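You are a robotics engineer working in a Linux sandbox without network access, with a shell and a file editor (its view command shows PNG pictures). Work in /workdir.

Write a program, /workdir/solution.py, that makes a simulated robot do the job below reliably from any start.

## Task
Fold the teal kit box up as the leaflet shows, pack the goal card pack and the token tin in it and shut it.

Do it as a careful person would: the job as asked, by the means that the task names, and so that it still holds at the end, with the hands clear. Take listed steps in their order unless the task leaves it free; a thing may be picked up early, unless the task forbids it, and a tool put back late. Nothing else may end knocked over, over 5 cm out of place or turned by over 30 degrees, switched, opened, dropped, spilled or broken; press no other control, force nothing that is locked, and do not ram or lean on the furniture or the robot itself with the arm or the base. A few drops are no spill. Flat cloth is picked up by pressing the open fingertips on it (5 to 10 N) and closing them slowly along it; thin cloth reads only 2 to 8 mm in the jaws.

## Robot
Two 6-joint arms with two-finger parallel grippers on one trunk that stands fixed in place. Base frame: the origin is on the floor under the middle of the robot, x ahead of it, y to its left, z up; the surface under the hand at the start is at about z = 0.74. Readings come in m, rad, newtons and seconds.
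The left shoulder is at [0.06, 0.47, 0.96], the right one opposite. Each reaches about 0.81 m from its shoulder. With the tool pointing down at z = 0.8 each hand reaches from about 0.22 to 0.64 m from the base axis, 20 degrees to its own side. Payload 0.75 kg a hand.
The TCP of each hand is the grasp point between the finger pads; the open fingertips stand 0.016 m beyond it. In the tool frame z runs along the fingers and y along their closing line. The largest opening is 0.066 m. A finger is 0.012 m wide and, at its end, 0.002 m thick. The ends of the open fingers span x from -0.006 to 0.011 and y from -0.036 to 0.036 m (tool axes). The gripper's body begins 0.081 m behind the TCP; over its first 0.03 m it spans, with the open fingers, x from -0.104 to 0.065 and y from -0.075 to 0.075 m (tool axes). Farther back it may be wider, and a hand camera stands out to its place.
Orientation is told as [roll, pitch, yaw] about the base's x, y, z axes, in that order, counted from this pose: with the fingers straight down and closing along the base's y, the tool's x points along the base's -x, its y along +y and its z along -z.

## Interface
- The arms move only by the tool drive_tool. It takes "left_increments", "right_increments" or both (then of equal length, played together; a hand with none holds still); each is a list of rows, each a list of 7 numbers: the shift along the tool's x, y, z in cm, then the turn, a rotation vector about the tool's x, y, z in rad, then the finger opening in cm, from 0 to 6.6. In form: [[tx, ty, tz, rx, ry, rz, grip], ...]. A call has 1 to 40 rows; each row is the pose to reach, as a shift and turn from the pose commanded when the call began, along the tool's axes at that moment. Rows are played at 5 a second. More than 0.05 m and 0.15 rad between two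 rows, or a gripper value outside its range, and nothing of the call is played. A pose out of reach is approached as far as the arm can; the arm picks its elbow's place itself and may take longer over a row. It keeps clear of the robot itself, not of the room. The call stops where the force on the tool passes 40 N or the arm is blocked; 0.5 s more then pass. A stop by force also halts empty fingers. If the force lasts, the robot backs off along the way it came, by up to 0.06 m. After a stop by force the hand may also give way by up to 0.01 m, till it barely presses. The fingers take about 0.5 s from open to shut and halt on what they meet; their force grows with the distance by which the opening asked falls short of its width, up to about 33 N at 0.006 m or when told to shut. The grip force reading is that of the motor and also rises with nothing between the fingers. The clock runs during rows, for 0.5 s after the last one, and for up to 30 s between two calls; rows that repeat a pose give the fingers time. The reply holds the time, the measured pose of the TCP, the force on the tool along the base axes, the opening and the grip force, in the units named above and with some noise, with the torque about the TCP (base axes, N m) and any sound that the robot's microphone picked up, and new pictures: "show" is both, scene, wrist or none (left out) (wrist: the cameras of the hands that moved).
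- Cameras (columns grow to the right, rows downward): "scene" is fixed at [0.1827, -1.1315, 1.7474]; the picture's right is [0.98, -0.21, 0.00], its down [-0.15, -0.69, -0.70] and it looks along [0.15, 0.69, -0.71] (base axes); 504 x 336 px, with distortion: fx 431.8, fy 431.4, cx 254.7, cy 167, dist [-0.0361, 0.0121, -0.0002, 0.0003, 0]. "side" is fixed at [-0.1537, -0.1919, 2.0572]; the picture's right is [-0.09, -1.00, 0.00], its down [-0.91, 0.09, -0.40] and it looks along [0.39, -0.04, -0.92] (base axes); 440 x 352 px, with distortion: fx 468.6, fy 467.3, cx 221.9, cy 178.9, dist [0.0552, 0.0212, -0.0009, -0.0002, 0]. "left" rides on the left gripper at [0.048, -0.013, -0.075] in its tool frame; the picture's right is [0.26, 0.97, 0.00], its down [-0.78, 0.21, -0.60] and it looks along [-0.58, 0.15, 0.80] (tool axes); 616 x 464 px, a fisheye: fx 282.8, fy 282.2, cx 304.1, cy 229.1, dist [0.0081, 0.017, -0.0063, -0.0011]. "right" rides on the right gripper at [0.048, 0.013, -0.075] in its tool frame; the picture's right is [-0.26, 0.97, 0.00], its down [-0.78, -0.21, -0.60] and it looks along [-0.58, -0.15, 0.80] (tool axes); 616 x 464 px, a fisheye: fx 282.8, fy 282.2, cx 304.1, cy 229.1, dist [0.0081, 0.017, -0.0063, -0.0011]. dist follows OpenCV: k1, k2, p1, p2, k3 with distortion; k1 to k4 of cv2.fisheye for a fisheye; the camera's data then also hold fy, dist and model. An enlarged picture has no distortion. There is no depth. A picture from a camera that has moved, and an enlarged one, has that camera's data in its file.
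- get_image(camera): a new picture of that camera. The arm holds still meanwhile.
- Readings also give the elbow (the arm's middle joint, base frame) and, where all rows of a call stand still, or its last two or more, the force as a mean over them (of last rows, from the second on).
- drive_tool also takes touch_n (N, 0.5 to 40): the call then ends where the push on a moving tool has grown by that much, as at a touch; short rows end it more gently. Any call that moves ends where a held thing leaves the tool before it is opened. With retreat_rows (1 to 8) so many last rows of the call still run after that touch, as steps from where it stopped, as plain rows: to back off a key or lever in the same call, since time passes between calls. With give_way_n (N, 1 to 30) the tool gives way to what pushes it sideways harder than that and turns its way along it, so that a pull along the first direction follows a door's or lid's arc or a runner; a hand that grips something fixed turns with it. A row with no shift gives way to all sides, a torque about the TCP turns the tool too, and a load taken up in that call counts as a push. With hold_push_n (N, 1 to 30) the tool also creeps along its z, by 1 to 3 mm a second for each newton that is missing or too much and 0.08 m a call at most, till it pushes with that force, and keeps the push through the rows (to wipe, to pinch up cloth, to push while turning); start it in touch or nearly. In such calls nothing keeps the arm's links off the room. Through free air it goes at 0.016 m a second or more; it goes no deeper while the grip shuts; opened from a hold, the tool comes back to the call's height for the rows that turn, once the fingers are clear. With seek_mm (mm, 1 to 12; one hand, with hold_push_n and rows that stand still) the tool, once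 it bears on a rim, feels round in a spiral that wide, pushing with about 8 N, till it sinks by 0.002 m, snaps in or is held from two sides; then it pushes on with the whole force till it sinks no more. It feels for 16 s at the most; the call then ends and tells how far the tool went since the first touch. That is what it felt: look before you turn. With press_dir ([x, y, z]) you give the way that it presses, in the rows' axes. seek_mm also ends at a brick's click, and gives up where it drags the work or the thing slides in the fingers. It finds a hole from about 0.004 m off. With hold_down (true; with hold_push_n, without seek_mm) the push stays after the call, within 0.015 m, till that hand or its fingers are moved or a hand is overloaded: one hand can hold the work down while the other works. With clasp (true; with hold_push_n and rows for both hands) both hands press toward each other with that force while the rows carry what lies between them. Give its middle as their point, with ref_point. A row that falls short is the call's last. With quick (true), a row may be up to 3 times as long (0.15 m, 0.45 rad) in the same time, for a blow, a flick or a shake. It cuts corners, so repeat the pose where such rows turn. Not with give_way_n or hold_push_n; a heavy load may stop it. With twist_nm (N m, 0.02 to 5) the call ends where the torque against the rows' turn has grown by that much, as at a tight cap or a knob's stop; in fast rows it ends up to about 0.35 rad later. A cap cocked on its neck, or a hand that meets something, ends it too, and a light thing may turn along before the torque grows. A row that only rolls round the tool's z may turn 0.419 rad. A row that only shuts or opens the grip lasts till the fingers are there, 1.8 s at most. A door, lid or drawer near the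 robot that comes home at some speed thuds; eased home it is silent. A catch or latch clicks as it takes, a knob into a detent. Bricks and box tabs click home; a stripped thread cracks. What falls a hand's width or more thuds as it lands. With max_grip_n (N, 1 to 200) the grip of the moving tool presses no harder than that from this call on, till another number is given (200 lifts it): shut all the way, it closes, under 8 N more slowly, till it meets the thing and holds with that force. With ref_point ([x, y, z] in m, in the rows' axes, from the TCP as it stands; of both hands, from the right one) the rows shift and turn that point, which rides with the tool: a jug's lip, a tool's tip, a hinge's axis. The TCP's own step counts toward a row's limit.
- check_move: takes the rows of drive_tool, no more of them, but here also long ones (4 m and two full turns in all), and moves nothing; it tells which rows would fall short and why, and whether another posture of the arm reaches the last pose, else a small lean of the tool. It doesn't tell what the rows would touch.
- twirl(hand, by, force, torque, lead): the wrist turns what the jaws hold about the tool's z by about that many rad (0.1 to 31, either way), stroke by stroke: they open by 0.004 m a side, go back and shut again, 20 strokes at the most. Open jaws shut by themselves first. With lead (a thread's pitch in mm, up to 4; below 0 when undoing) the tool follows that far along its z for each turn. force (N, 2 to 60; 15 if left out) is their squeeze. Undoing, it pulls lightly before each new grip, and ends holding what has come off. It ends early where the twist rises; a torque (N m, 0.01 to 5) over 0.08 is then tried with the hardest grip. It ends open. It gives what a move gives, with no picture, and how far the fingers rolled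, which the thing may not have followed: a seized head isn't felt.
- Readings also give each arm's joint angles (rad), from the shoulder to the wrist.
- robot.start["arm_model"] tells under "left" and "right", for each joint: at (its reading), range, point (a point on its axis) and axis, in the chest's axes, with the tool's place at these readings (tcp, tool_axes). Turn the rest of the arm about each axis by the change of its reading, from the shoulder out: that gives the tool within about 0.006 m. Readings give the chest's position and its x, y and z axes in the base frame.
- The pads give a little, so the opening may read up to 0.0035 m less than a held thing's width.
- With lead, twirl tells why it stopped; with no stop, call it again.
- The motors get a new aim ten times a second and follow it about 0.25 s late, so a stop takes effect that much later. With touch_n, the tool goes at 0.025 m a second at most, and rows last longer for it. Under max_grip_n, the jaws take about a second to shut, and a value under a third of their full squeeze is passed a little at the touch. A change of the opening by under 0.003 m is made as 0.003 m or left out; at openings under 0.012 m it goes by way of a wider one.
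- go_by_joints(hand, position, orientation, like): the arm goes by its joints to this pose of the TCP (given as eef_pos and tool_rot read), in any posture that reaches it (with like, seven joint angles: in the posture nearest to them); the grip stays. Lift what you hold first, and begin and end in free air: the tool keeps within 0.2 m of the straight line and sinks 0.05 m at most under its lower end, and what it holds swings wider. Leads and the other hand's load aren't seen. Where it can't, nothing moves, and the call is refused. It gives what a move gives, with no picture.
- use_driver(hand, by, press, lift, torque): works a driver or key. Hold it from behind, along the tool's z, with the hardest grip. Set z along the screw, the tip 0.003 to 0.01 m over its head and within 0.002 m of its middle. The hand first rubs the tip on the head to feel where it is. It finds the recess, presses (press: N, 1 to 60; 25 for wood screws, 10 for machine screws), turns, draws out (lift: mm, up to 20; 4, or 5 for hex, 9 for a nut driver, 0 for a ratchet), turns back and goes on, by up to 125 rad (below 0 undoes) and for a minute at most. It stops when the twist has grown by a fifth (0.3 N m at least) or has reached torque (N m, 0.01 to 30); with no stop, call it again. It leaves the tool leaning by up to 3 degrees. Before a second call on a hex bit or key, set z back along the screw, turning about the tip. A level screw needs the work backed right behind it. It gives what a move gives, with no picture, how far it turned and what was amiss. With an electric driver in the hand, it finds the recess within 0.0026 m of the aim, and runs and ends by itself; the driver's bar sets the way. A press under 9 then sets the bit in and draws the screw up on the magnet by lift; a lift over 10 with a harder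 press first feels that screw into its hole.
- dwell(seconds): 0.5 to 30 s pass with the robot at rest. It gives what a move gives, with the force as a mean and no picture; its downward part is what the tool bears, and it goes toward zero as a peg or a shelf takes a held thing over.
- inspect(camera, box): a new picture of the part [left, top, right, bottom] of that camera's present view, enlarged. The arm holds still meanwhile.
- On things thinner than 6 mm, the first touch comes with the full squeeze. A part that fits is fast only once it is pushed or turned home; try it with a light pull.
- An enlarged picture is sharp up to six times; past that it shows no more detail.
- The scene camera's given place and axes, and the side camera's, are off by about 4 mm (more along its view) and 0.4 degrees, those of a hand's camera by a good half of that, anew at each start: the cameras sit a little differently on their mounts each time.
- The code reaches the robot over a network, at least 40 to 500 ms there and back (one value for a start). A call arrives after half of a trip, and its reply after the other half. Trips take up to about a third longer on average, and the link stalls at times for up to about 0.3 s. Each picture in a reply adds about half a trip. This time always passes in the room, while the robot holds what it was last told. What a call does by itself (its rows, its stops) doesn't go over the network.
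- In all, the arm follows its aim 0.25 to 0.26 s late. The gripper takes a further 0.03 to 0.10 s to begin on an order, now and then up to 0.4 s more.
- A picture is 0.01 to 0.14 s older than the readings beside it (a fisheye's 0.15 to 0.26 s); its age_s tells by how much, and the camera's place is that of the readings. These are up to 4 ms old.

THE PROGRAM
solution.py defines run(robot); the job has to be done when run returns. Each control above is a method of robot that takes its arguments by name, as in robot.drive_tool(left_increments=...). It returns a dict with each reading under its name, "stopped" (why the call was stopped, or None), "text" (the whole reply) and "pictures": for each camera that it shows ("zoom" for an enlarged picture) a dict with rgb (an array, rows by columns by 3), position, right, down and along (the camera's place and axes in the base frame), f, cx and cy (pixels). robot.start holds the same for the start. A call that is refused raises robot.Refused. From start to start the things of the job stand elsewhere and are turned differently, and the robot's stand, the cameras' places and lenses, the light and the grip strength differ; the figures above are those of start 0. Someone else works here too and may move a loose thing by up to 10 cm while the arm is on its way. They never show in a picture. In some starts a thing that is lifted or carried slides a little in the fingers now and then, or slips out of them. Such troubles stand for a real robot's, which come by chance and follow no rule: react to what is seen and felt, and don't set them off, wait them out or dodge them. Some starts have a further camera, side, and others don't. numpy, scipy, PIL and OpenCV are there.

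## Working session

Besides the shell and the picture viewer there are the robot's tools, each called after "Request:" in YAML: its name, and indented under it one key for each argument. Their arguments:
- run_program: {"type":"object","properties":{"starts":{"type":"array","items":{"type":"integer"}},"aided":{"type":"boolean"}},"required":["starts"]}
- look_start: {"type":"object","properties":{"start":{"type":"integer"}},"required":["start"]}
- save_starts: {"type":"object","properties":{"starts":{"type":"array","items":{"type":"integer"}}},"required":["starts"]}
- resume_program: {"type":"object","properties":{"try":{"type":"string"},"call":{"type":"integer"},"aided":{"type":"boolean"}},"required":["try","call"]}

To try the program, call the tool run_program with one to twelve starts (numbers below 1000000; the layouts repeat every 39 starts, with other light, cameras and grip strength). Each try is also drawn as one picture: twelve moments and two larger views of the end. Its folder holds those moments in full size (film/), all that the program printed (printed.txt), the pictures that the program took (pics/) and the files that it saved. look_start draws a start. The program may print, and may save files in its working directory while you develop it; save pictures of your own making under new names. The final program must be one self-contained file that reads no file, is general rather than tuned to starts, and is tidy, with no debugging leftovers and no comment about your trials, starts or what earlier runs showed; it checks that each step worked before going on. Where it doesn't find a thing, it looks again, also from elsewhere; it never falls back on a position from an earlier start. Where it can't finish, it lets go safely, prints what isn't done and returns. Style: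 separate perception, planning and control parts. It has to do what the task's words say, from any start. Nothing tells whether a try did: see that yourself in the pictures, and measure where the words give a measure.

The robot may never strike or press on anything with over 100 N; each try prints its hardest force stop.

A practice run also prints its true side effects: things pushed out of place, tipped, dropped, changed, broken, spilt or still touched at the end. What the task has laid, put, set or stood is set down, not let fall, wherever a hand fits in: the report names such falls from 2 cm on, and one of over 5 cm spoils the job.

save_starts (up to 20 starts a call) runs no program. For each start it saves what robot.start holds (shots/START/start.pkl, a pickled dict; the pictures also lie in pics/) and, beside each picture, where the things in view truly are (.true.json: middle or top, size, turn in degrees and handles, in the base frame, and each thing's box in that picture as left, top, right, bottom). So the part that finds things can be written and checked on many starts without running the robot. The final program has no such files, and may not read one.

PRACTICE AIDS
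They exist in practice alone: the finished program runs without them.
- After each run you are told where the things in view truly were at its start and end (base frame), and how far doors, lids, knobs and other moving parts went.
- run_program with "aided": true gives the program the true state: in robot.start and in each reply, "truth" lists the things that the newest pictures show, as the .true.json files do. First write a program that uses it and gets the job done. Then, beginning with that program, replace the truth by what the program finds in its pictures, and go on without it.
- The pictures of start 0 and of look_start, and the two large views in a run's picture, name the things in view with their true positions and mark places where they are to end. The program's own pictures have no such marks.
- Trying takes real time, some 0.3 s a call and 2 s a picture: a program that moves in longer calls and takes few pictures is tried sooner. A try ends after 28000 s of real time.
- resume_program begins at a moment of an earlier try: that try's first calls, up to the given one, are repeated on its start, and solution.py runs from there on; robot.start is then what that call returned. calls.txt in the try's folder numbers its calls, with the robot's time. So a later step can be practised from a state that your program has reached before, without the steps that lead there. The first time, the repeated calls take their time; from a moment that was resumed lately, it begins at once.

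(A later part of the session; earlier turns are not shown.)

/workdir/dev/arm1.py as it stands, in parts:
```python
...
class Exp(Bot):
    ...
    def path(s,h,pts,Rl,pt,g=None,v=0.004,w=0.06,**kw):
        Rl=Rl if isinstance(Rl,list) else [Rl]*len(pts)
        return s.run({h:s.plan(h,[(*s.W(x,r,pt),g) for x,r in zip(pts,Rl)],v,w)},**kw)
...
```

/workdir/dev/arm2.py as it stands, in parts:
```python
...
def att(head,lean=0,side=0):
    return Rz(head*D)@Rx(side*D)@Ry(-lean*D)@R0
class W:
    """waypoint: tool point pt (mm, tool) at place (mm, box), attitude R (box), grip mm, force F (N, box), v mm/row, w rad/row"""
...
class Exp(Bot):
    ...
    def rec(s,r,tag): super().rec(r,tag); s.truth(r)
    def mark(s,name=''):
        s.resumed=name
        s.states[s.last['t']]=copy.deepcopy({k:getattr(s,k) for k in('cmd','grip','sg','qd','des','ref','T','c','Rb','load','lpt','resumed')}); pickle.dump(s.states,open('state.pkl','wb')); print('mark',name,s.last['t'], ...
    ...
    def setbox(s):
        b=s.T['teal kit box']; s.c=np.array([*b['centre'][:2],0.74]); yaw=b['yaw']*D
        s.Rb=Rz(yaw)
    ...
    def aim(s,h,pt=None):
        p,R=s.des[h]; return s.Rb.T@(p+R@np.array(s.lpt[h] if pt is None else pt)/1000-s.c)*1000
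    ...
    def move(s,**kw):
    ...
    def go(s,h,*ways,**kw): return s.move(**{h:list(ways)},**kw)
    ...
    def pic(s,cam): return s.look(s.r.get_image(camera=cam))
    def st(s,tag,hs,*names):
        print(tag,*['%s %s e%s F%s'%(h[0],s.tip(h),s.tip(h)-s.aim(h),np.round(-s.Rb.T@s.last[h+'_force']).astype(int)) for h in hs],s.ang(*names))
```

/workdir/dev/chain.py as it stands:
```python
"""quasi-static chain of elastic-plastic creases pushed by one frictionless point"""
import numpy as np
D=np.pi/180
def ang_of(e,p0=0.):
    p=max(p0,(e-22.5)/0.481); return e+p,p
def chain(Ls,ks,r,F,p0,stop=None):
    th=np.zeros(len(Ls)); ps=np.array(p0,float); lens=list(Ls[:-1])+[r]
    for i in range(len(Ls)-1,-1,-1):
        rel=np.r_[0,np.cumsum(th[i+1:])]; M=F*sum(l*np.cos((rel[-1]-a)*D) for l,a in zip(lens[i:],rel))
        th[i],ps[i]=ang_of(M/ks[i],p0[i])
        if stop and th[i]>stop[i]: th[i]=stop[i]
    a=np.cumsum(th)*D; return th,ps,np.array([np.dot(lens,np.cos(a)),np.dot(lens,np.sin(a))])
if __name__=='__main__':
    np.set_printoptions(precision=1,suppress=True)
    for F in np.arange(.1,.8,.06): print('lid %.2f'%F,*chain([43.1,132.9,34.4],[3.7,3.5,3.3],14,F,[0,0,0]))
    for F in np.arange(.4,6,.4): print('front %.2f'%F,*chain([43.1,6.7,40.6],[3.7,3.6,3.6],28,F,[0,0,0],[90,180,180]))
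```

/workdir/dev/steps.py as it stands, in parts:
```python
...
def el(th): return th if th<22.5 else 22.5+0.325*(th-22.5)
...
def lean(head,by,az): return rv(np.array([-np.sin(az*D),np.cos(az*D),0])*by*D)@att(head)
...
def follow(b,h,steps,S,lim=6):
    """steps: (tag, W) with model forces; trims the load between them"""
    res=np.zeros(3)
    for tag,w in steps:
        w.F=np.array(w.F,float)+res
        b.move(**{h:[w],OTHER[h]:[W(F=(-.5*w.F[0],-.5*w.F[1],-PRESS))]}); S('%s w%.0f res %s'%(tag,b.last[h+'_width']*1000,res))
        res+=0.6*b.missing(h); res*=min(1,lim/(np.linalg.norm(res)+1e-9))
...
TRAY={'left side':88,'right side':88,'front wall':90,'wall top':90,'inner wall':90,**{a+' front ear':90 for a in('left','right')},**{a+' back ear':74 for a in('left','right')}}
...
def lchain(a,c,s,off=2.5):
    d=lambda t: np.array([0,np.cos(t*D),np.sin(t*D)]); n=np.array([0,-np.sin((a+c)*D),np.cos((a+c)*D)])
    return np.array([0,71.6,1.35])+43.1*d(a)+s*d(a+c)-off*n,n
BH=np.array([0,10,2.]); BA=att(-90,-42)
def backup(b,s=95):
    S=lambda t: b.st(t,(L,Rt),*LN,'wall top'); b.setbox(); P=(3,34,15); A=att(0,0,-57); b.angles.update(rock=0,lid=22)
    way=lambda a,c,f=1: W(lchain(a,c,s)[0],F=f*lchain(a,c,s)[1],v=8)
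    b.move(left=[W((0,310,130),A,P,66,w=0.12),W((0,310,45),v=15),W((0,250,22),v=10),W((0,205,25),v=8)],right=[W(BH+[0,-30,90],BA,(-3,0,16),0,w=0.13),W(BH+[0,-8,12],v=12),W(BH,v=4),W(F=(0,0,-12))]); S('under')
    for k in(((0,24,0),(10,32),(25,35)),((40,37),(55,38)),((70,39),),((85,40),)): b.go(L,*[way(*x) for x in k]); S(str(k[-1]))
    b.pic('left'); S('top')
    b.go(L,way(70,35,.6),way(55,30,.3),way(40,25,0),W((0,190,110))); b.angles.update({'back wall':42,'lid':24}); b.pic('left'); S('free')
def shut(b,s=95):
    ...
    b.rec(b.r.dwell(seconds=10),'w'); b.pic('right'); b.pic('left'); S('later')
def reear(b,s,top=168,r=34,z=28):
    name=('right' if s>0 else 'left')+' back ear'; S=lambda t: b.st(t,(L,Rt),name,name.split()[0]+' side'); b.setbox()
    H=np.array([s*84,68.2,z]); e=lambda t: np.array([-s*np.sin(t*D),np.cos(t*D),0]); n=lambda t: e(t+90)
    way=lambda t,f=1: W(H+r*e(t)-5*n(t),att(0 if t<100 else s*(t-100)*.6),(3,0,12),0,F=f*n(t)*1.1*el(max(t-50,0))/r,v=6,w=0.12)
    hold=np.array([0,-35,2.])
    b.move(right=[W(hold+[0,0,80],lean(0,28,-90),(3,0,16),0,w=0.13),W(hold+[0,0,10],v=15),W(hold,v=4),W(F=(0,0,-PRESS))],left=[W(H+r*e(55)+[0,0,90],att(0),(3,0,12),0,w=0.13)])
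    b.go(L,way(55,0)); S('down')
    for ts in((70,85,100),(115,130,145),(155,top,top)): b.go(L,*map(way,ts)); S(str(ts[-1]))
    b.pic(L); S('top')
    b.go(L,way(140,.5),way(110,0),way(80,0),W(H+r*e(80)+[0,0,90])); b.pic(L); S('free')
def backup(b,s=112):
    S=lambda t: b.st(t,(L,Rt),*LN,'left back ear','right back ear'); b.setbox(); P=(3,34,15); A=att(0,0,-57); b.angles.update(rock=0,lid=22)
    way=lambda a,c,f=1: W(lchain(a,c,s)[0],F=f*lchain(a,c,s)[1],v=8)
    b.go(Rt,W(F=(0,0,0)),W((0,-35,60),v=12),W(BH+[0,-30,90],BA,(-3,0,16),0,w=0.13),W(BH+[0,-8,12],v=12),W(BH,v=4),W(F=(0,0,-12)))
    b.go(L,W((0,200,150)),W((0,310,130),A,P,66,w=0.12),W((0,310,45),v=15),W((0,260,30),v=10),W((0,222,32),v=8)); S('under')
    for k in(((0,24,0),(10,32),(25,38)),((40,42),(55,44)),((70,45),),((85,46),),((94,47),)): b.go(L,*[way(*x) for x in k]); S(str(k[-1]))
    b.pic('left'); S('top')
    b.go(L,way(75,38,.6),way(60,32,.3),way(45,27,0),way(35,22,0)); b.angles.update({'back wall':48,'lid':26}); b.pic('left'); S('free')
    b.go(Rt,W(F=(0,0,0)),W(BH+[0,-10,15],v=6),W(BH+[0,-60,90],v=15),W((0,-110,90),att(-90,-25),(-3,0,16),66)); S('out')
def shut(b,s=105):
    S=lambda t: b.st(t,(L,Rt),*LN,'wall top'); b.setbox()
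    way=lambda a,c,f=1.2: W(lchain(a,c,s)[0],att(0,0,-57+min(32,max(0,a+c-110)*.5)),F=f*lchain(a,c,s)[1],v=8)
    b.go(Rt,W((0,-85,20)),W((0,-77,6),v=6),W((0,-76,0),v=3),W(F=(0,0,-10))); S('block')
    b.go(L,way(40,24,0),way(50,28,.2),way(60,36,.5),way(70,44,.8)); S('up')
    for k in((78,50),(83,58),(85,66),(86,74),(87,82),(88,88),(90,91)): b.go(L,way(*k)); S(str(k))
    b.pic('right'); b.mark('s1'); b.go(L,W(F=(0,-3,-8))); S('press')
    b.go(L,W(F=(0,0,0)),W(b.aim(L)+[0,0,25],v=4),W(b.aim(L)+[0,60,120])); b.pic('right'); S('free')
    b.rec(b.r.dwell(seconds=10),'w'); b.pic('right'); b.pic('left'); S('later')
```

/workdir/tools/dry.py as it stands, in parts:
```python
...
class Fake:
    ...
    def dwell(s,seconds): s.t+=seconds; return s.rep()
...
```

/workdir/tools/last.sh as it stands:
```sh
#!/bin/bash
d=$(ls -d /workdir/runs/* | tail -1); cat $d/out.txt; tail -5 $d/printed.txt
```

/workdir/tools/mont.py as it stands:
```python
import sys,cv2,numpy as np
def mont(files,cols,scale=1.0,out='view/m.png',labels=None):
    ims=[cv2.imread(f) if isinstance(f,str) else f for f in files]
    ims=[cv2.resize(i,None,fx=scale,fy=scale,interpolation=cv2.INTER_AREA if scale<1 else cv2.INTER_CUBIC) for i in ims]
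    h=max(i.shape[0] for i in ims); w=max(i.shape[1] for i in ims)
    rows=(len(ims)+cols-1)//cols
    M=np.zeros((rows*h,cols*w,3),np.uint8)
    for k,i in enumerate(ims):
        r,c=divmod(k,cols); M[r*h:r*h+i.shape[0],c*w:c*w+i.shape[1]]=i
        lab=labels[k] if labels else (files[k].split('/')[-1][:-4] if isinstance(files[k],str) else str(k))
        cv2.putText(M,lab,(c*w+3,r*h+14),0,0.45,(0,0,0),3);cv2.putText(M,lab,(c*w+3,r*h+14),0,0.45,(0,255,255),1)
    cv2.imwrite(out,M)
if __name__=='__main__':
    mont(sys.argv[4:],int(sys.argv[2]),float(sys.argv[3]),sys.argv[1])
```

```bash
cd /workdir; python3 - <<'E'
s=open('dev/steps.py').read()
i=s.index('def reear')
a,t=s[:i],s[i:]
t=t.replace("""    hold=np.array([0,-35,2.])
    b.move(right=[W(hold+[0,0,80],lean(0,28,-90),(3,0,16),0,w=0.13),W(hold+[0,0,10],v=15),W(hold,v=4),W(F=(0,0,-PRESS))],left=[W(H+r*e(55)+[0,0,90],att(0),(3,0,12),0,w=0.13)])""",
"""    b.go(L,W(H+r*e(55)+[0,0,90],att(0),(3,0,12),0,w=0.13))""")
t=t.replace("P=(3,34,15); A=att(0,0,-57); b.angles","P=(-3,0,16); A=att(-90,52); b.angles")
t=t.replace("    b.go(Rt,W(F=(0,0,0)),W((0,-35,60),v=12),W(BH+[0,-30,90],BA,(-3,0,16),0,w=0.13),W(BH+[0,-8,12],v=12),W(BH,v=4),W(F=(0,0,-12)))\n","")
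t=t.replace("A,P,66,w=0.12),W((0,310,45),v=15),W((0,260,30),v=10),W((0,222,32),v=8))","A,P,0,w=0.12),W((0,290,35),v=15),W((0,232,28),v=8))").replace("def backup(b,s=112)","def backup(b,s=116)")
t=t.replace("att(0,0,-57+min(32,max(0,a+c-110)*.5))","att(-90,52-min(30,max(0,a+c-110)*.5))")
open('dev/steps.py','w').write(a+t)
E
cat > solution.py <<'E'
import sys; sys.path.insert(0,'/workdir/dev')
from steps import *
def run(robot):
    sys.stdout=open('out.txt','w',buffering=1); b=Exp(robot); b.angles={'lid':24,**TRAY,'left lid wing':90,'right lid wing':90,'lid flap':93}
    b.setbox(); b.go(Rt,W(BH+[0,-30,90],BA,(-3,0,16),0,w=0.13),W(BH+[0,-8,12],v=12),W(BH,v=4),W(F=(0,0,-12)))
    reear(b,1); reear(b,-1); b.mark('e')
    backup(b); b.mark('b1'); shut(b)
E
W=0.01 python3 tools/dry.py 0 w4; grep CLEAR /tmp/dry/out.txt
```

```text
dry ok 43 calls 567 s
   CLEAR 487.4 {'hands': 8} row 5/6 left [ 21. -75. -74.] right [ 60.  24. -79.]
   CLEAR 489.1 {'hands': 2} row 5/6 left [ 65. -19. -74.] right [ 65.  13. -74.]
   CLEAR 492.1 {'hands': 1} row 0/14 left [ 65. -13. -74.] right [ 60.  24. -79.]
   CLEAR 500.8 {'hands': 8} row 5/6 left [-15. -69. -79.] right [ 65. -24. -79.]
   CLEAR 502.5 {'hands': 10} row 5/6 left [-95. -11. -97.] right [ 65.  19. -92.]
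   CLEAR 504.2 {'hands': 6} row 3/4 left [-110.  -25.  -97.] right [  33.   -5. -133.]
   CLEAR 505.5 {'hands': 10} row 0/14 left [-95.  11. -97.] right [ 65.  19. -92.]
   CLEAR 526.7 {'hands': 1} row 2/4 left [-5. -2. 10.] right [ 65.  -3. -92.]
   CLEAR 540.9 {'l-lid': 3, 'l-lid flap': 5} 
   CLEAR 545.0 {'l-lid': -1, 'l-lid flap': -1} 
   CLEAR 546.3 {'l-lid': 0, 'l-lid flap': -1} 
   CLEAR 547.6 {'l-lid flap': 5} 
```

```bash
cd /workdir; python3 - <<'E'
s=open('dev/steps.py').read()
s=s.replace("""    b.go(Rt,W(F=(0,0,0)),W(BH+[0,-10,15],v=6),W(BH+[0,-60,90],v=15),W((0,-110,90),att(-90,-25),(-3,0,16),66)); S('out')\n""","")
s=s.replace("""    b.go(Rt,W((0,-85,20)),W((0,-77,6),v=6),W((0,-76,0),v=3),W(F=(0,0,-10))); S('block')\n""","")
s+='''TH=np.array([0,-69,46.]); TA=att(-90,-40)
def tophold(b):
    b.setbox(); b.go(Rt,W(TH+[0,-10,70],TA,(-3,0,16),66,w=0.13),W(TH+[0,0,10],v=12),W(TH,v=3),W(F=(0,0,-14))); b.pic(Rt); b.st('hold',(Rt,),'wall top')
'''
open('dev/steps.py','w').write(s)
E
cat > solution.py <<'E'
import sys; sys.path.insert(0,'/workdir/dev')
from steps import *
def run(robot):
    sys.stdout=open('out.txt','w',buffering=1); b=Exp(robot); b.angles={'lid':24,**TRAY,'left lid wing':90,'right lid wing':90,'lid flap':93}
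    tophold(b); reear(b,1); reear(b,-1); b.mark('e')
    backup(b); b.mark('b1'); shut(b)
E
W=0.01 python3 tools/dry.py 0 w4; grep CLEAR /tmp/dry/out.txt
```

```text
dry ok 42 calls 560 s
   CLEAR 533.7 {'l-lid': 3, 'l-lid flap': 5} 
   CLEAR 537.8 {'l-lid': -1, 'l-lid flap': -1} 
   CLEAR 539.1 {'l-lid': 0, 'l-lid flap': -1} 
   CLEAR 540.4 {'l-lid flap': 5} 
```

Request:
resume_program:
  try: "040_start0"
  call: 227
  aided: true

```text
start 0: the program ran to its end; ended at 564 s after 42 calls; force stops 0; side effects: kit box roll is still touched; picture: runs/041_start0/film.png
truly, at the start (base frame, m): teal kit box middle [0.326, -0.105, 0.741], turned -3.0 degrees; goal card pack middle [0.554, -0.119, 0.749], turned -78.0 degrees; teal kit box inside top [0.326, -0.103, 0.743], turned -3.0 degrees; token tin middle [0.527, 0.025, 0.749], turned -111.0 degrees; teal kit box inner wall middle [0.319, -0.247, 0.741], turned to 0.0 degrees (shut 90.0, open 0.0); teal kit box wall top middle [0.32, -0.223, 0.741], turned to -0.0 degrees (shut 90.0, open 0.0); teal kit box front wall middle [0.321, -0.198, 0.741], turned to -0.0 degrees (shut 90.0, open 0.0); teal kit box right front ear middle [0.426, -0.206, 0.741], turned to -0.0 degrees (shut 90.0, open 0.0); teal kit box lid middle [0.336, 0.076, 0.741], turned to 0.0 degrees (shut 90.0, open 0.0); teal kit box back wall middle [0.331, -0.012, 0.741], turned to -0.0 degrees (shut 90.0, open 0.0); teal kit box left front ear middle [0.216, -0.194, 0.741], turned to -0.0 degrees (shut 90.0, open 0.0); teal kit box right lid wing middle [0.432, 0.074, 0.741], turned to 0.0 degrees (shut 90.0, open 0.0); box leaflet middle [0.529, -0.475, 0.873], turned -90.0 degrees; teal kit box right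 back ear middle [0.436, -0.018, 0.741], turned to 0.0 degrees (shut 90.0, open 0.0); teal kit box lid flap middle [0.34, 0.159, 0.741], turned to 0.0 degrees (shut 90.0, open 0.0); teal kit box left lid wing middle [0.241, 0.084, 0.741], turned to 0.0 degrees (shut 90.0, open 0.0)
truly, at the end (base frame, m): teal kit box middle [0.339, -0.038, 0.742], turned -4.0 degrees; goal card pack middle [0.554, -0.119, 0.749], turned -78.0 degrees; teal kit box inside top [0.339, -0.037, 0.743], turned -4.0 degrees; token tin middle [0.527, 0.025, 0.749], turned -111.0 degrees; teal kit box wall top middle [0.334, -0.107, 0.786], turned to 73.2 degrees (shut 90.0, open 0.0); teal kit box front wall middle [0.334, -0.11, 0.763], turned to 89.6 degrees (shut 90.0, open 0.0); teal kit box inner wall middle [0.335, -0.103, 0.765], turned to 105.5 degrees (shut 90.0, open 0.0); teal kit box left front ear middle [0.277, -0.103, 0.764], turned to 89.6 degrees (shut 90.0, open 0.0); teal kit box right side middle [0.423, -0.044, 0.763], turned to 88.3 degrees (shut 90.0, open 0.0); teal kit box left side middle [0.254, -0.033, 0.763], turned to 88.3 degrees (shut 90.0, open 0.0); teal kit box left back ear middle [0.283, 0.032, 0.764], turned to 93.6 degrees (shut 90.0, open 0.0); teal kit box right back ear middle [0.403, 0.025, 0.764], turned to 92.0 degrees (shut 90.0, open 0.0); teal kit box back wall middle [0.345, 0.055, 0.742], turned to -0.7 degrees (shut 90.0, open 0.0); teal kit box lid middle [0.35, 0.131, 0.78], turned to 35.6 degrees (shut 90.0, open 0.0); teal kit box right lid wing middle [0.43, 0.118, 0.795], turned to 86.7 degrees (shut 90.0, open 0.0); teal kit box left lid wing middle [0.271, 0.129, 0.795], turned to 93.4 degrees (shut 90.0, open 0.0)
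truly, parts that move: teal kit box inner wall turns from 90 (shut) to 0 (open) degrees: 0 at the start, 0 to 105.7 on the way, 105.5 at the end; teal kit box wall top turns from 90 (shut) to 0 (open) degrees: -0 at the start, -0 to 80.9 on the way, 73.2 at the end; teal kit box front wall turns from 90 (shut) to 0 (open) degrees: -0 at the start, -0 to 89.9 on the way, 89.6 at the end; teal kit box right front ear turns from 90 (shut) to 0 (open) degrees: -0 at the start, -0 to 89.7 on the way, 89.6 at the end; teal kit box lid turns from 90 (shut) to 0 (open) degrees: 0 at the start, 0 to 59.8 on the way, 35.6 at the end; teal kit box back wall turns from 90 (shut) to 0 (open) degrees: -0 at the start, -1.4 to 7.9 on the way, -0.7 at the end; teal kit box left front ear turns from 90 (shut) to 0 (open) degrees: -0 at the start, -0 to 89.6 on the way, 89.6 at the end; teal kit box right lid wing turns from 90 (shut) to 0 (open) degrees: 0 at the start, 0 to 160.2 on the way, 86.7 at the end
```

```bash
cd /workdir; tools/last.sh | sed 's/ F\[[^]]*\]//g; s/ llw=[^ ]* rlw=[^ ]*//' | cut -c1-200; ls runs/041_start0/pics
```

```text
resume 475.3 475.3
hold r [ -0.1 -69.3  44.9] e[-0.1 -0.3 -1.1] wt=73.2 box 0 0 2 y0 t0
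down l [58.9 93.9 26.4] e[-0.1  2.1 -1.6] r [  0.4 -72.   43. ] e[ 0.4 -3.  -3. ] rbe=73.2 rs=88.6 box 0 0 2 y0 t0
100 l [50.3 67.  27.9] e[ 0.6 -0.2 -0.1] r [  0.4 -72.   43. ] e[ 0.4 -3.  -3. ] rbe=115.5 rs=88.6 box 0 0 2 y0 t0
145 l [64.  45.1 28. ] e[3.6 1.9 0. ] r [  0.4 -72.   43. ] e[ 0.4 -3.  -3. ] rbe=164.7 rs=88.6 box 0 0 2 y0 t0
168 l [74.7 36.8 28.6] e[2.7 0.8 0.6] r [  0.5 -71.9  43.1] e[ 0.5 -2.9 -2.9] rbe=172.0 rs=88.3 box 6 2 2 y-4 t0
top l [74.7 36.8 28.6] e[2.7 0.8 0.6] r [  0.5 -71.9  43.1] e[ 0.5 -2.9 -2.9] rbe=172.0 rs=88.3 box 6 2 2 y-4 t0
free l [ 51.1  74.4 118.4] e[0.6 0.3 0.4] r [  0.5 -71.9  43.1] e[ 0.5 -2.9 -2.9] rbe=92.0 rs=88.3 box 6 2 2 y-4 t0
down l [-59.4  92.5  27.1] e[-0.4  0.7 -0.9] r [ -0.3 -74.1  43.1] e[ 0.7 -2.9 -2.9] lbe=73.3 ls=88.6 box 0 0 2 y-4 t0
100 l [-52.6  64.   27.9] e[-3.  -3.3 -0.1] r [ -0.3 -74.1  43.1] e[ 0.7 -2.9 -2.9] lbe=121.2 ls=88.6 box 0 0 2 y-4 t0
145 l [-66.1  39.9  26.7] e[-5.7 -3.3 -1.3] r [ -0.3 -74.1  43.1] e[ 0.7 -2.9 -2.9] lbe=167.7 ls=88.6 box 0 0 2 y-4 t0
168 l [-69.   36.4  26.7] e[ 3.   0.4 -1.3] r [ -0.3 -74.1  43.1] e[ 0.7 -2.9 -2.9] lbe=172.0 ls=88.3 box 0 0 2 y-4 t0
top l [-69.   36.4  26.7] e[ 3.   0.4 -1.3] r [ -0.3 -74.1  43.1] e[ 0.7 -2.9 -2.9] lbe=172.0 ls=88.3 box 0 0 2 y-4 t0
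free l [-49.7  74.2 118.7] e[0.8 0.1 0.7] r [ -0.3 -74.1  43.1] e[ 0.7 -2.9 -2.9] lbe=93.6 ls=88.3 box -1 0 2 y-4 t0
mark e 510.3 wall 39
under l [ -1.2 232.3  29.5] e[-1.2  0.3  1.5] r [  0.4 -74.3  42.2] e[ 0.5 -3.1 -3.8] l=23.1 bw=-0.0 lf=92.9 lbe=93.6 rbe=92.0? box 1 0 2 y-4 t0
(25, 38) l [ -0.  163.4 124.1] e[-0.  -2.1  2.3] r [  0.4 -74.3  42.2] e[ 0.5 -3.1 -3.8] l=59.8 bw=7.9 lf=92.9 lbe=93.6 rbe=92.0? box 1 0 2 y-4 t0
(55, 44) l [ -2.7  77.9 151.3] e[-2.7 -2.8 -0.3] r [  0.4 -74.3  42.2] e[ 0.5 -3.1 -3.8] l=35.6 bw=7.9? lf=92.8 lbe=93.6 rbe=92.0 box 1 1 2 y-4 t0
(70, 45) l [ -2.4  37.1 148.4] e[-2.4 -2.4  0.3] r [  0.7 -74.   42.4] e[ 0.8 -2.8 -3.6] l=35.6 bw=-1.0 lf=92.8? lbe=93.6 rbe=92.0 box 1 1 2 y-4 t0
(85, 46) l [ -3.4  -0.4 133.1] e[-3.4 -1.6 -0.4] r [  0.7 -74.   42.4] e[ 0.8 -2.8 -3.6] l=35.6 bw=-1.0 lf=92.8? lbe=93.6 rbe=92.0 box 1 1 2 y-4 t0
(94, 47) l [ -3.  -20.7 117.4] e[-3.  -0.7 -1.9] r [  0.7 -74.   42.4] e[ 0.8 -2.8 -3.6] l=35.6 bw=-1.0 lf=92.8? lbe=93.6 rbe=92.0 box 1 1 2 y-4 t0
top l [ -3.  -20.7 117.4] e[-3.  -0.7 -1.9] r [  0.7 -74.   42.4] e[ 0.8 -2.8 -3.6] l=35.6 bw=-1.0 lf=92.8? lbe=93.6 rbe=92.0 box 1 1 2 y-4 t0
free l [ -0.9 171.7 122.3] e[-0.9 -0.4  0.3] r [  0.7 -74.   42.4] e[ 0.8 -2.8 -3.6] l=35.6 bw=-0.9 lf=92.8 lbe=93.6? rbe=92.0? box 1 1 2 y-4 t0
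mark b1 536.5 wall 66
up l [ -2.5  44.5 138.7] e[-2.5 -1.5 -0.1] r [  0.2 -75.2  42.3] e[ 1.1 -3.  -3.7] l=35.6 bw=-0.9 lf=92.8? wt=73.2 box 0 0 2 y-4 t0
(78, 50) l [ -1.6  15.9 127.7] e[-1.6 -2.  -0.1] r [  0.2 -75.2  42.3] e[ 1.1 -3.  -3.7] l=35.6 bw=-0.9 lf=92.8? wt=73.2 box 0 0 2 y-4 t0
(83, 58) l [ -0.8  -5.  111.3] e[-0.8 -1.8 -0.8] r [  0.2 -75.2  42.3] e[ 1.1 -3.  -3.7] l=35.6 bw=-0.9 lf=92.8? wt=73.2 box 0 0 2 y-4 t0
(85, 66) l [ -1.2 -16.1  96.2] e[-1.2 -0.8 -1.1] r [  0.2 -75.2  42.3] e[ 1.1 -3.  -3.7] l=35.6 bw=-0.9 lf=92.8? wt=73.2 box 0 0 2 y-4 t0
(86, 74) l [ -1.7 -23.8  79.9] e[-1.7 -0.6 -2.7] r [  0.2 -75.2  42.3] e[ 1.1 -3.  -3.7] l=35.6 bw=-0.7 lf=92.8? wt=73.2 box 0 0 2 y-4 t0
(87, 82) l [ -1.1 -28.6  64.6] e[-1.1  0.1 -2.2] r [  0.2 -75.2  42.3] e[ 1.1 -3.  -3.7] l=35.6 bw=-0.7 lf=92.8? wt=73.2 box 0 0 2 y-4 t0
(88, 88) l [ -0.8 -30.8  50.8] e[-0.8  0.6 -3.5] r [  0.2 -75.2  42.3] e[ 1.1 -3.  -3.7] l=35.6 bw=-0.7 lf=92.8? wt=73.2 box 0 0 2 y-4 t0
(90, 91) l [  0.1 -32.2  42.4] e[ 0.1  1.3 -2.7] r [  0.2 -75.2  42.3] e[ 1.1 -3.  -3.7] l=35.6 bw=-0.7 lf=92.8? wt=73.2 box 0 0 2 y-4 t0
mark s1 548.9 wall 78
press l [-10.5 -37.6  37.3] e[-10.5  -4.1  -7.8] r [  0.2 -75.2  42.3] e[ 1.1 -3.  -3.7] l=35.6 bw=-0.7 lf=92.8? wt=73.2 box 0 0 2 y-4 t0
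free l [  1.1  25.1 166.3] e[ 1.1 -1.5  1.2] r [  0.2 -75.2  42.3] e[ 1.1 -3.  -3.7] l=35.6 bw=-0.7 lf=92.8? wt=73.2 box 0 0 2 y-4 t0
later l [  0.1  26.1 167.8] e[ 0.1 -0.5  2.7] r [  0.2 -75.2  42.3] e[ 1.1 -3.  -3.7] l=35.6 bw=-0.7 lf=92.8? wt=73.2 box 0 0 2 y-4 t0
282_right.json
282_right.png
288_left.json
288_left.png
290_left.json
290_left.png
297_left.json
297_left.png
299_left.json
299_left.png
307_left.json
307_left.png
309_left.json
309_left.png
318_right.json
318_right.png
322_right.json
322_right.png
324_right.json
324_right.png
325_left.json
325_left.png
```

```bash
cd /workdir; grep -n " 510.3 " runs/041_start0/calls.txt; cp runs/041_start0/state.pkl dev/; cat >> dev/steps.py <<'E'
def bwall(a,r,off=1.35):
    n=np.array([0,-np.sin(a*D),np.cos(a*D)]); return np.array([0,71.6+r*np.cos(a*D),1.35+r*np.sin(a*D)])-off*n,n
def backup(b,s=100,r=36):
    S=lambda t: b.st(t,(L,Rt),'lid','back wall','lid flap'); b.setbox(); P=(-3,0,16); A=att(-90,49); b.angles.update(rock=0,lid=22)
    b.go(L,W((0,200,150)),W((0,310,130),A,P,0,w=0.12),W((0,290,35),v=15),W((0,215,25),v=8)); S('under')
    b.go(L,*[W(lchain(a,c,s)[0],v=8) for a,c in((0,24),(3,37),(5,50),(7,58))]); S('lid up')
    b.angles.update({'lid':58,'back wall':7})
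    b.go(L,W(lchain(7,58,60)[0],v=8),W(lchain(7,58,30)[0],F=(0,-2,0),v=6)); S('30')
    b.go(L,W((0,116,12),F=(0,-3,0),v=4)); S('foot'); b.pic(L)
    way=lambda a,r,f=1: W(bwall(a,r)[0],F=f*bwall(a,r)[1]*3.6*el(a)/r,v=4)
    b.angles.update({'lid':40,'back wall':50})
    follow(b,L,[(str(a),way(a,q)) for a,q in((22,42),(32,40),(45,r),(60,r),(75,r),(88,r),(95,r),(95,r))],S,10)
    b.pic('left'); S('top')
    b.go(L,way(80,r,.6),way(60,r,.2),way(40,r,0),W((0,150,35))); b.angles.update({'back wall':48,'lid':30}); b.pic('left'); S('free')
def shut(b,r=32):
    S=lambda t: b.st(t,(L,Rt),*LN,'wall top'); b.setbox()
    way=lambda a,t,w,f: W(bwall(a,r)[0],att(0,0,-t),(3,w/2,16),w,F=bwall(a,r)[1]*3.8*max(a-48,0)/r+[0,0,-f],v=4)
    b.go(L,W((0,175,60)),W((0,175,60),att(0,0,-52),(3,0,16),0,w=0.12),W((0,125,28),v=12)); S('behind'); b.angles.update({'back wall':90,'lid':30})
    follow(b,L,[(str(k),way(*k)) for k in((55,52,0,0),(70,52,0,0),(84,52,0,0),(86,52,30,0),(86,52,66,0),(86,42,66,1),(86,32,66,2),(86,24,66,2),(88,18,66,2),(90,13,66,3))],S,8)
    b.pic('right'); b.mark('s1'); b.go(L,W(F=b.load[L]+[0,-2,-8])); S('press')
    b.go(L,W(F=(0,0,0)),W(b.aim(L)+[0,15,20],v=4),W(b.aim(L)+[0,60,120])); b.pic('right'); S('free')
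    b.rec(b.r.dwell(seconds=10),'w'); b.pic('right'); b.pic('left'); S('later')
E
cat > solution.py <<'E'
import sys; sys.path.insert(0,'/workdir/dev')
from steps import *
def run(robot):
    sys.stdout=open('out.txt','w',buffering=1); b=Exp(robot); b.angles={'lid':24,**TRAY,'left lid wing':90,'right lid wing':90,'lid flap':93}
    backup(b); b.mark('b1'); shut(b)
E
W=0.01 python3 tools/dry.py 0 e; grep CLEAR /tmp/dry/out.txt
```

```text
244:244 510.3 s drive_tool
dry ok 34 calls 569 s
   CLEAR 521.9 {'l-lid': 10, 'l-lid flap': 11} 
   CLEAR 524.4 {'l-lid': 6, 'l-lid flap': 9} 
   CLEAR 532.5 {'l-lid': 12, 'l-lid flap': 11} 
   CLEAR 551.4 {'l-lid': 5, 'l-lid flap': 7} 
   CLEAR 552.3 {'l-lid': 0, 'l-lid flap': -1} 
   CLEAR 553.2 {'l-lid': -1, 'l-lid flap': -1} 
```

Request:
resume_program:
  try: "041_start0"
  call: 244
  aided: true

```text
start 0: the program ran to its end; ended at 572 s after 34 calls; force stops 0; side effects: kit box front is still touched; kit box roll is still touched; picture: runs/042_start0/film.png
truly, at the start (base frame, m): teal kit box middle [0.326, -0.105, 0.741], turned -3.0 degrees; goal card pack middle [0.554, -0.119, 0.749], turned -78.0 degrees; teal kit box inside top [0.326, -0.103, 0.743], turned -3.0 degrees; token tin middle [0.527, 0.025, 0.749], turned -111.0 degrees; teal kit box inner wall middle [0.319, -0.247, 0.741], turned to 0.0 degrees (shut 90.0, open 0.0); teal kit box wall top middle [0.32, -0.223, 0.741], turned to -0.0 degrees (shut 90.0, open 0.0); teal kit box front wall middle [0.321, -0.198, 0.741], turned to -0.0 degrees (shut 90.0, open 0.0); teal kit box right front ear middle [0.426, -0.206, 0.741], turned to -0.0 degrees (shut 90.0, open 0.0); teal kit box lid middle [0.336, 0.076, 0.741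], turned to 0.0 degrees (shut 90.0, open 0.0); teal kit box back wall middle [0.331, -0.012, 0.741], turned to -0.0 degrees (shut 90.0, open 0.0); teal kit box left front ear middle [0.216, -0.194, 0.741], turned to -0.0 degrees (shut 90.0, open 0.0); teal kit box right lid wing middle [0.432, 0.074, 0.741], turned to 0.0 degrees (shut 90.0, open 0.0); box leaflet middle [0.529, -0.475, 0.873], turned -90.0 degrees; teal kit box right back ear middle [0.436, -0.018, 0.741], turned to 0.0 degrees (shut 90.0, open 0.0); teal kit box lid flap middle [0.34, 0.159, 0.741], turned to 0.0 degrees (shut 90.0, open 0.0); teal kit box left lid wing middle [0.241, 0.084, 0.741], turned to 0.0 degrees (shut 90.0, open 0.0)
truly, at the end (base frame, m): teal kit box middle [0.342, -0.045, 0.741], turned -2.0 degrees; goal card pack middle [0.554, -0.119, 0.749], turned -78.0 degrees; teal kit box inside top [0.342, -0.043, 0.743], turned -2.0 degrees; token tin middle [0.527, 0.025, 0.749], turned -111.0 degrees; teal kit box wall top middle [0.34, -0.113, 0.786], turned to 73.0 degrees (shut 90.0, open 0.0); teal kit box front wall middle [0.34, -0.116, 0.763], turned to 90.6 degrees (shut 90.0, open 0.0); teal kit box inner wall middle [0.34, -0.109, 0.765], turned to 105.6 degrees (shut 90.0, open 0.0); teal kit box lid flap middle [0.344, 0.019, 0.904], turned to 93.0 degrees (shut 90.0, open 0.0); teal kit box left front ear middle [0.283, -0.111, 0.764], turned to 90.0 degrees (shut 90.0, open 0.0); teal kit box lid middle [0.345, 0.045, 0.841], turned to 46.2 degrees (shut 90.0, open 0.0); teal kit box right lid wing middle [0.425, 0.026, 0.842], turned to 86.7 degrees (shut 90.0, open 0.0); teal kit box left lid wing middle [0.266, 0.031, 0.842], turned to 93.3 degrees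 (shut 90.0, open 0.0); teal kit box left side middle [0.258, -0.042, 0.763], turned to 88.4 degrees (shut 90.0, open 0.0); teal kit box right side middle [0.427, -0.047, 0.763], turned to 88.4 degrees (shut 90.0, open 0.0); teal kit box back wall middle [0.345, 0.04, 0.758], turned to 51.3 degrees (shut 90.0, open 0.0); teal kit box left back ear middle [0.284, 0.026, 0.764], turned to 89.0 degrees (shut 90.0, open 0.0)
truly, parts that move: teal kit box inner wall turns from 90 (shut) to 0 (open) degrees: 0 at the start, 0 to 105.6 on the way, 105.6 at the end; teal kit box wall top turns from 90 (shut) to 0 (open) degrees: -0 at the start, -0 to 73.2 on the way, 73 at the end; teal kit box front wall turns from 90 (shut) to 0 (open) degrees: -0 at the start, -0 to 90.7 on the way, 90.6 at the end; teal kit box right front ear turns from 90 (shut) to 0 (open) degrees: -0 at the start, -0 to 90.8 on the way, 90.6 at the end; teal kit box lid turns from 90 (shut) to 0 (open) degrees: 0 at the start, 0 to 86.5 on the way, 46.2 at the end; teal kit box back wall turns from 90 (shut) to 0 (open) degrees: -0 at the start, -0.1 to 92 on the way, 51.3 at the end; teal kit box left front ear turns from 90 (shut) to 0 (open) degrees: -0 at the start, -0 to 90.9 on the way, 90 at the end; teal kit box right lid wing turns from 90 (shut) to 0 (open) degrees: 0 at the start, 0 to 87 on the way, 86.7 at the end
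```

```bash
cd /workdir; tools/last.sh | sed 's/ F\[[^]]*\]//g; s/ r \[[^]]*\]//' | cut -c1-200; ls runs/042_start0/pics/*.png
```

```text
resume 510.3 510.3
under l [ -1.3 214.4  25.7] e[-1.3 -0.6  0.7] e[ 0.5 -3.1 -3.8] l=27.1 bw=-0.0 lf=92.9 box 1 0 2 y-4 t0
lid up l [  0.5 160.1  96.7] e[0.5 1.1 0.5] e[ 0.5 -3.1 -3.8] l=56.3 bw=7.4 lf=92.9 box 1 0 2 y-4 t0
30 l [ -0.9 127.8  33.2] e[-0.9 -1.6  0.5] e[ 0.8 -3.4 -3.8] l=53.2 bw=7.7 lf=92.9 box 1 0 4 y-4 t2
foot l [ -0.7 116.3  12.5] e[-0.7  0.3  0.5] e[ 1.1 -3.1 -2.9] l=48.9 bw=9.6 lf=92.9 box 1 1 4 y-4 t2
22 w0 res [0. 0. 0.] l [  0.1 115.5  12.8] e[ 0.1  4.4 -3. ] e[ 1.1 -3.1 -2.9] l=49.3 bw=10.2 lf=92.9 box 1 0 4 y-4 t2
32 w0 res [ 0.3 -1.1  0.4] l [  3.  113.3  17.4] e[ 3.   7.1 -4. ] e[ 2.8 -3.6 -3. ] l=45.4 bw=17.1 lf=92.9 box 3 0 4 y-4 t2
45 w0 res [ 0.4 -2.4  1. ] l [ 7.2 97.6 32.9] e[ 7.2 -0.4  7.1] e[ 2.9 -3.8 -3.1] l=33.0 bw=52.0 lf=92.9? box 4 -2 1 y-5 t0
60 w0 res [-0.1 -2.7 -1.3] l [ 5.3 86.5 40.3] e[ 5.3 -4.2  8.4] e[ 2.9 -3.8 -3.1] l=33.0 bw=68.9 lf=92.9? box 3 -2 1 y-4 t0
75 w0 res [-0.8 -2.1 -3.4] l [ 1.7 77.8 43.2] e[ 1.7 -4.4  7.4] e[ 3.  -3.8 -3.1] l=33.2 bw=80.7 lf=92.9? box 3 -2 1 y-4 t0
88 w0 res [-0.8 -1.8 -5.6] l [-3.6 69.3 44.3] e[-3.6 -4.9  7. ] e[ 3.7 -3.3 -2.8] l=33.5 bw=91.0 lf=92.9 box 2 -2 1 y-3 t0
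95 w0 res [ 0.2 -2.4 -8.4] l [-3.1 69.3 43.5] e[-3.1 -0.5  6.1] e[ 3.3 -3.8 -3.2] l=33.5 bw=91.7 lf=92.9 box 2 -2 1 y-3 t0
95 w0 res [ 1.5 -3.7 -9.2] l [-2.5 68.  43.5] e[-2.5 -1.8  6.1] e[ 4.2 -4.1 -3. ] l=33.5 bw=92.0 lf=92.9 box 3 -3 1 y-3 t0
top l [-2.5 68.  43.5] e[-2.5 -1.8  6.1] e[ 4.2 -4.1 -3. ] l=33.5 bw=92.0 lf=92.9 box 3 -3 1 y-3 t0
free l [ -0.2 149.5  35.2] e[-0.2 -0.5  0.2] e[ 3.7 -3.  -3.2] l=33.5 bw=45.9 lf=92.9? box 3 -3 1 y-3 t0
mark b1 538.5 wall 41
behind l [ -2.7 124.1  28.2] e[-2.7 -0.9  0.2] e[ 4.1 -2.6 -2.9] l=33.5 bw=45.9 llw=93.4 rlw=86.7 lf=92.9? wt=73.2 box 0 1 1 y-3 t0
(55, 52, 0, 0) w0 res [0. 0. 0.] l [ 1.3 91.5 27.1] e[1.3 0.4 0.3] e[ 4.1 -4.  -3.3] l=32.4 bw=61.3 llw=93.4 rlw=86.7 lf=92.9? wt=73.2 box 0 1 2 y-3 t0
(70, 52, 0, 0) w0 res [-0.2 -0.  -0.1] l [-1.1 80.2 33.2] e[-1.1 -3.6  2.2] e[ 4.2 -4.2 -3.4] l=32.4 bw=80.9 llw=93.4 rlw=86.7 lf=92.9? wt=73.2 box 0 1 3 y-3 t1
(84, 52, 0, 0) w0 res [-0.3  0.8 -0.3] l [-1.5 74.3 35.6] e[-1.5 -2.   2.6] e[ 4.3 -4.4 -3.5] l=32.5 bw=90.6 llw=93.4 rlw=86.7 lf=92.9 wt=73.2 box 0 1 2 y-3 t0
(86, 52, 30, 0) w29 res [ 0.   0.7 -1.2] l [ 3.6 86.6 25.7] e[ 3.6 11.4 -7.5] e[ 8.8 -8.1 -3.4] l=32.5 bw=91.5 llw=93.4? rlw=86.7 lf=92.9 wt=73.2 box 3 -2 8 y-2 t5
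(86, 52, 66, 0) w66 res [ 0.5 -1.8 -0.3] l [-6.6 70.3 33.1] e[-6.6 -4.9 -0. ] e[ 6.1 -5.3 -2.9] l=43.7 bw=90.8 llw=93.3 rlw=86.7 lf=92.7 wt=73.0 box -1 -2 3 y-1 t1
(86, 42, 66, 1) w66 res [ 1. -1.  0.] l [-5.3 71.  33. ] e[-5.3 -4.2 -0.1] e[ 6.1 -5.3 -2.9] l=54.8 bw=90.8 llw=93.3 rlw=86.7 lf=92.7 wt=73.0 box -1 -2 3 y-1 t1
(86, 32, 66, 2) w66 res [ 1.2 -0.2  0.5] l [-3.1 71.  31.8] e[-3.1 -4.1 -1.4] e[ 5.2 -5.  -3.1] l=66.5 bw=90.8 llw=93.3 rlw=86.7 lf=92.7 wt=73.0 box 0 -2 2 y-2 t0
(86, 24, 66, 2) w65 res [0.9 1.2 1.9] l [ 0.6 71.3 37.1] e[ 0.6 -3.9  3.9] e[ 5.9 -5.5 -3.1] l=69.1 bw=91.0 llw=93.3 rlw=86.7 lf=93.4 wt=73.0 box 0 -2 2 y-2 t0
(88, 18, 66, 2) w66 res [0.7 1.7 0.6] l [ 0.3 69.8 35.6] e[ 0.3 -4.3  2.4] e[ 6.7 -7.  -3.3] l=76.3 bw=91.4 llw=93.3 rlw=86.7 lf=98.7 wt=73.0 box 1 -4 1 y-2 t0
(90, 13, 66, 3) w66 res [0.2 2.6 0.2] l [ 0.2 69.8 32.9] e[ 0.2 -3.1 -0.5] e[ 7.  -7.9 -4.6] l=84.2 bw=91.2 llw=93.3 rlw=87.0 lf=96.0 wt=73.0 box 1 -3 1 y-2 t0
mark s1 556.4 wall 65
press l [ 0.  70.2 31. ] e[ 0.  -2.7 -2.3] e[ 7.  -7.9 -4.6] l=86.5 bw=91.0 llw=93.3 rlw=87.0 lf=96.0 wt=73.0 box 1 -3 1 y-2 t0
free l [  0.4 131.6 153.5] e[ 0.4 -1.4  0.2] e[ 7.1 -7.8 -4.4] l=46.2 bw=51.3 llw=93.3 rlw=86.7 lf=93.0 wt=73.0 box 1 -3 1 y-2 t0
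later l [  0.2 133.  155.3] e[0.2 0.1 1.9] e[ 7.  -7.2 -4.2] l=46.2 bw=51.3 llw=93.3 rlw=86.7 lf=93.0 wt=73.0 box 1 -3 1 y-2 t0
runs/042_start0/pics/306_left.png
runs/042_start0/pics/315_left.png
runs/042_start0/pics/317_left.png
runs/042_start0/pics/330_right.png
runs/042_start0/pics/333_right.png
runs/042_start0/pics/335_right.png
runs/042_start0/pics/336_left.png
```

```bash
cd /workdir; grep -n " 556.4 " runs/042_start0/calls.txt; cp runs/042_start0/state.pkl dev/; cat > solution.py <<'E'
import sys; sys.path.insert(0,'/workdir/dev')
from steps import *
def run(robot):
    sys.stdout=open('out.txt','w',buffering=1); b=Exp(robot); b.angles={'lid':90,'back wall':90,**TRAY,'left lid wing':90,'right lid wing':90,'lid flap':93}
    S=lambda t: b.st(t,(L,Rt),*LN,'wall top')
    b.go(L,W(F=(0,-2,-10))); S('a')
    b.go(Rt,W(F=(0,0,0)),W((0,-72,70),v=6),W((0,-50,70),v=8),W((0,-50,47),v=4),W(F=(0,0,-8))); S('8')
    b.go(Rt,W(F=(0,0,-16))); S('16'); b.pic(Rt)
    b.go(L,W(F=(0,-8,-5))); S('wall'); b.go(Rt,W(F=(0,0,-24))); S('24'); b.mark('p')
    b.go(L,W(F=(0,0,0)),W(b.aim(L)+[0,15,20],v=4),W(b.aim(L)+[0,90,120])); b.pic(L); S('left off')
    b.go(Rt,W(F=(0,0,0)),W((0,-50,60),v=2)); S('rising'); b.go(Rt,W((0,-120,100),v=8)); b.pic(Rt); S('free')
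    b.rec(b.r.dwell(seconds=5),'w'); b.pic('scene'); S('later')
E
W=0.01 python3 tools/dry.py 0 s1; grep CLEAR /tmp/dry/out.txt
```

```text
271:271 556.4 s drive_tool
dry ok 13 calls 579 s
```

Request:
resume_program:
  try: "042_start0"
  call: 271
  aided: true

```text
start 0: the program ran to its end; ended at 580 s after 13 calls; force stops 0; side effects: none; picture: runs/043_start0/film.png
truly, at the start (base frame, m): teal kit box middle [0.326, -0.105, 0.741], turned -3.0 degrees; goal card pack middle [0.554, -0.119, 0.749], turned -78.0 degrees; teal kit box inside top [0.326, -0.103, 0.743], turned -3.0 degrees; token tin middle [0.527, 0.025, 0.749], turned -111.0 degrees; teal kit box inner wall middle [0.319, -0.247, 0.741], turned to 0.0 degrees (shut 90.0, open 0.0); teal kit box wall top middle [0.32, -0.223, 0.741], turned to -0.0 degrees (shut 90.0, open 0.0); teal kit box front wall middle [0.321, -0.198, 0.741], turned to -0.0 degrees (shut 90.0, open 0.0); teal kit box right front ear middle [0.426, -0.206, 0.741], turned to -0.0 degrees (shut 90.0, open 0.0); teal kit box lid middle [0.336, 0.076, 0.741], turned to 0.0 degrees (shut 90.0, open 0.0); teal kit box back wall middle [0.331, -0.012, 0.741], turned to -0.0 degrees (shut 90.0, open 0.0); teal kit box left front ear middle [0.216, -0.194, 0.741], turned to -0.0 degrees (shut 90.0, open 0.0); teal kit box right lid wing middle [0.432, 0.074, 0.741], turned to 0.0 degrees (shut 90.0, open 0.0); box leaflet middle [0.529, -0.475, 0.873], turned -90.0 degrees; teal kit box right back ear middle [0.436, -0.018, 0.741], turned to 0.0 degrees (shut 90.0, open 0.0); teal kit box lid flap middle [0.34, 0.159, 0.741], turned to 0.0 degrees (shut 90.0, open 0.0); teal kit box left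 lid wing middle [0.241, 0.084, 0.741], turned to 0.0 degrees (shut 90.0, open 0.0)
truly, at the end (base frame, m): teal kit box middle [0.339, -0.048, 0.741], turned 0.0 degrees; goal card pack middle [0.554, -0.119, 0.749], turned -78.0 degrees; teal kit box inside top [0.339, -0.046, 0.743], turned 0.0 degrees; token tin middle [0.527, 0.025, 0.749], turned -111.0 degrees; teal kit box wall top middle [0.339, -0.116, 0.786], turned to 72.9 degrees (shut 90.0, open 0.0); teal kit box lid flap middle [0.339, -0.001, 0.898], turned to 90.8 degrees (shut 90.0, open 0.0); teal kit box lid middle [0.34, 0.034, 0.839], turned to 54.7 degrees (shut 90.0, open 0.0); teal kit box front wall middle [0.339, -0.119, 0.763], turned to 89.6 degrees (shut 90.0, open 0.0); teal kit box inner wall middle [0.339, -0.112, 0.765], turned to 105.7 degrees (shut 90.0, open 0.0); teal kit box left front ear middle [0.282, -0.116, 0.763], turned to 89.6 degrees (shut 90.0, open 0.0); teal kit box right lid wing middle [0.42, 0.017, 0.837], turned to 86.9 degrees (shut 90.0, open 0.0); teal kit box left lid wing middle [0.261, 0.018, 0.837], turned to 93.3 degrees (shut 90.0, open 0.0); teal kit box back wall middle [0.34, 0.038, 0.758], turned to 50.7 degrees (shut 90.0, open 0.0); teal kit box left side middle [0.255, -0.047, 0.763], turned to 89.9 degrees (shut 90.0, open 0.0); teal kit box right side middle [0.423, -0.048, 0.763], turned to 89.9 degrees (shut 90.0, open 0.0); teal kit box right back ear middle [0.399, 0.021, 0.763], turned to 89.1 degrees (shut 90.0, open 0.0)
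truly, parts that move: teal kit box inner wall turns from 90 (shut) to 0 (open) degrees: 0 at the start, 0 to 105.7 on the way, 105.7 at the end; teal kit box wall top turns from 90 (shut) to 0 (open) degrees: -0 at the start, -0 to 73.2 on the way, 72.9 at the end; teal kit box front wall turns from 90 (shut) to 0 (open) degrees: -0 at the start, -0 to 90.7 on the way, 89.6 at the end; teal kit box right front ear turns from 90 (shut) to 0 (open) degrees: -0 at the start, -0 to -0 on the way, -0 at the end; teal kit box lid turns from 90 (shut) to 0 (open) degrees: 0 at the start, 0 to 92 on the way, 54.7 at the end; teal kit box back wall turns from 90 (shut) to 0 (open) degrees: -0 at the start, -0 to 92 on the way, 50.7 at the end; teal kit box left front ear turns from 90 (shut) to 0 (open) degrees: -0 at the start, -0 to 90.9 on the way, 89.6 at the end; teal kit box right lid wing turns from 90 (shut) to 0 (open) degrees: 0 at the start, 0 to 87.5 on the way, 86.9 at the end
```

```bash
cd /workdir; tools/last.sh | sed 's/ F\[[^]]*\]//g' | cut -c1-220; python3 tools/mont.py view/m.png 3 0.65 $(ls runs/043_start0/pics/*.png | head -3)
```

```text
resume 556.4 556.4
a l [-0.5 70.  30.9] e[-0.5 -3.  -2.5] r [  2.5 -76.2  41.4] e[ 7.  -7.9 -4.6] l=86.7 bw=90.9 llw=93.3 rlw=87.0 lf=95.9 wt=73.0 box 1 -3 1 y-2 t0
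8 l [-2.  70.1 28.3] e[-2.  -2.8 -5.1] r [ -1.  -52.3  43.1] e[-1.  -2.3 -3.9] l=89.7 bw=91.0 llw=93.3 rlw=87.4 lf=92.8 wt=73.0 box 0 -3 1 y-2 t0
16 l [-4.4 69.4 26.2] e[-4.4 -3.6 -7.2] r [ -2.4 -54.1  38.3] e[-2.4 -4.1 -8.7] l=91.8 bw=91.1 llw=93.3 rlw=87.5 lf=92.8 wt=73.0 box -1 -5 1 y-1 t0
wall l [-6.3 67.1 26.6] e[-6.3 -5.9 -6.8] r [ -1.9 -55.1  37.9] e[-1.9 -5.1 -9.1] l=91.9 bw=91.0 llw=93.3 rlw=87.5 lf=92.7 wt=73.0 box -2 -5 2 y-1 t0
24 l [-7.  66.  26.7] e[-7.  -7.  -6.6] r [ -2.4 -56.3  37.7] e[-2.4 -6.3 -9.3] l=91.9 bw=91.0 llw=93.3 rlw=87.5 lf=92.8 wt=73.0 box -2 -6 2 y0 t0
mark p 564.7 wall 12
left off l [  0.7 162.2 154.7] e[ 0.7 -0.7  1.3] r [ -2.4 -56.   38.5] e[-2.4 -6.  -8.5] l=92.0 bw=91.0 llw=93.3 rlw=87.5 lf=93.1 wt=73.0 box -2 -6 1 y0 t0
rising l [  0.1 162.8 154.1] e[ 0.1 -0.1  0.7] r [ -0.1 -48.   61.7] e[-0.1  2.   1.7] l=85.9 bw=86.4 llw=93.3 rlw=87.5 lf=90.7 wt=72.9 box -2 -6 1 y0 t0
free l [  0.2 162.7 155. ] e[ 0.2 -0.2  1.6] r [  -0.7 -119.8   99.9] e[-0.7  0.2 -0.1] l=54.7 bw=50.7 llw=93.3 rlw=86.9 lf=90.8 wt=72.9 box -2 -6 1 y0 t0
later l [ -0.5 163.4 155.3] e[-0.5  0.4  1.9] r [  -0.9 -120.   100.7] e[-0.9  0.   0.7] l=54.7 bw=50.7 llw=93.3 rlw=86.9 lf=90.8 wt=72.9 box -2 -6 1 y0 t0
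```

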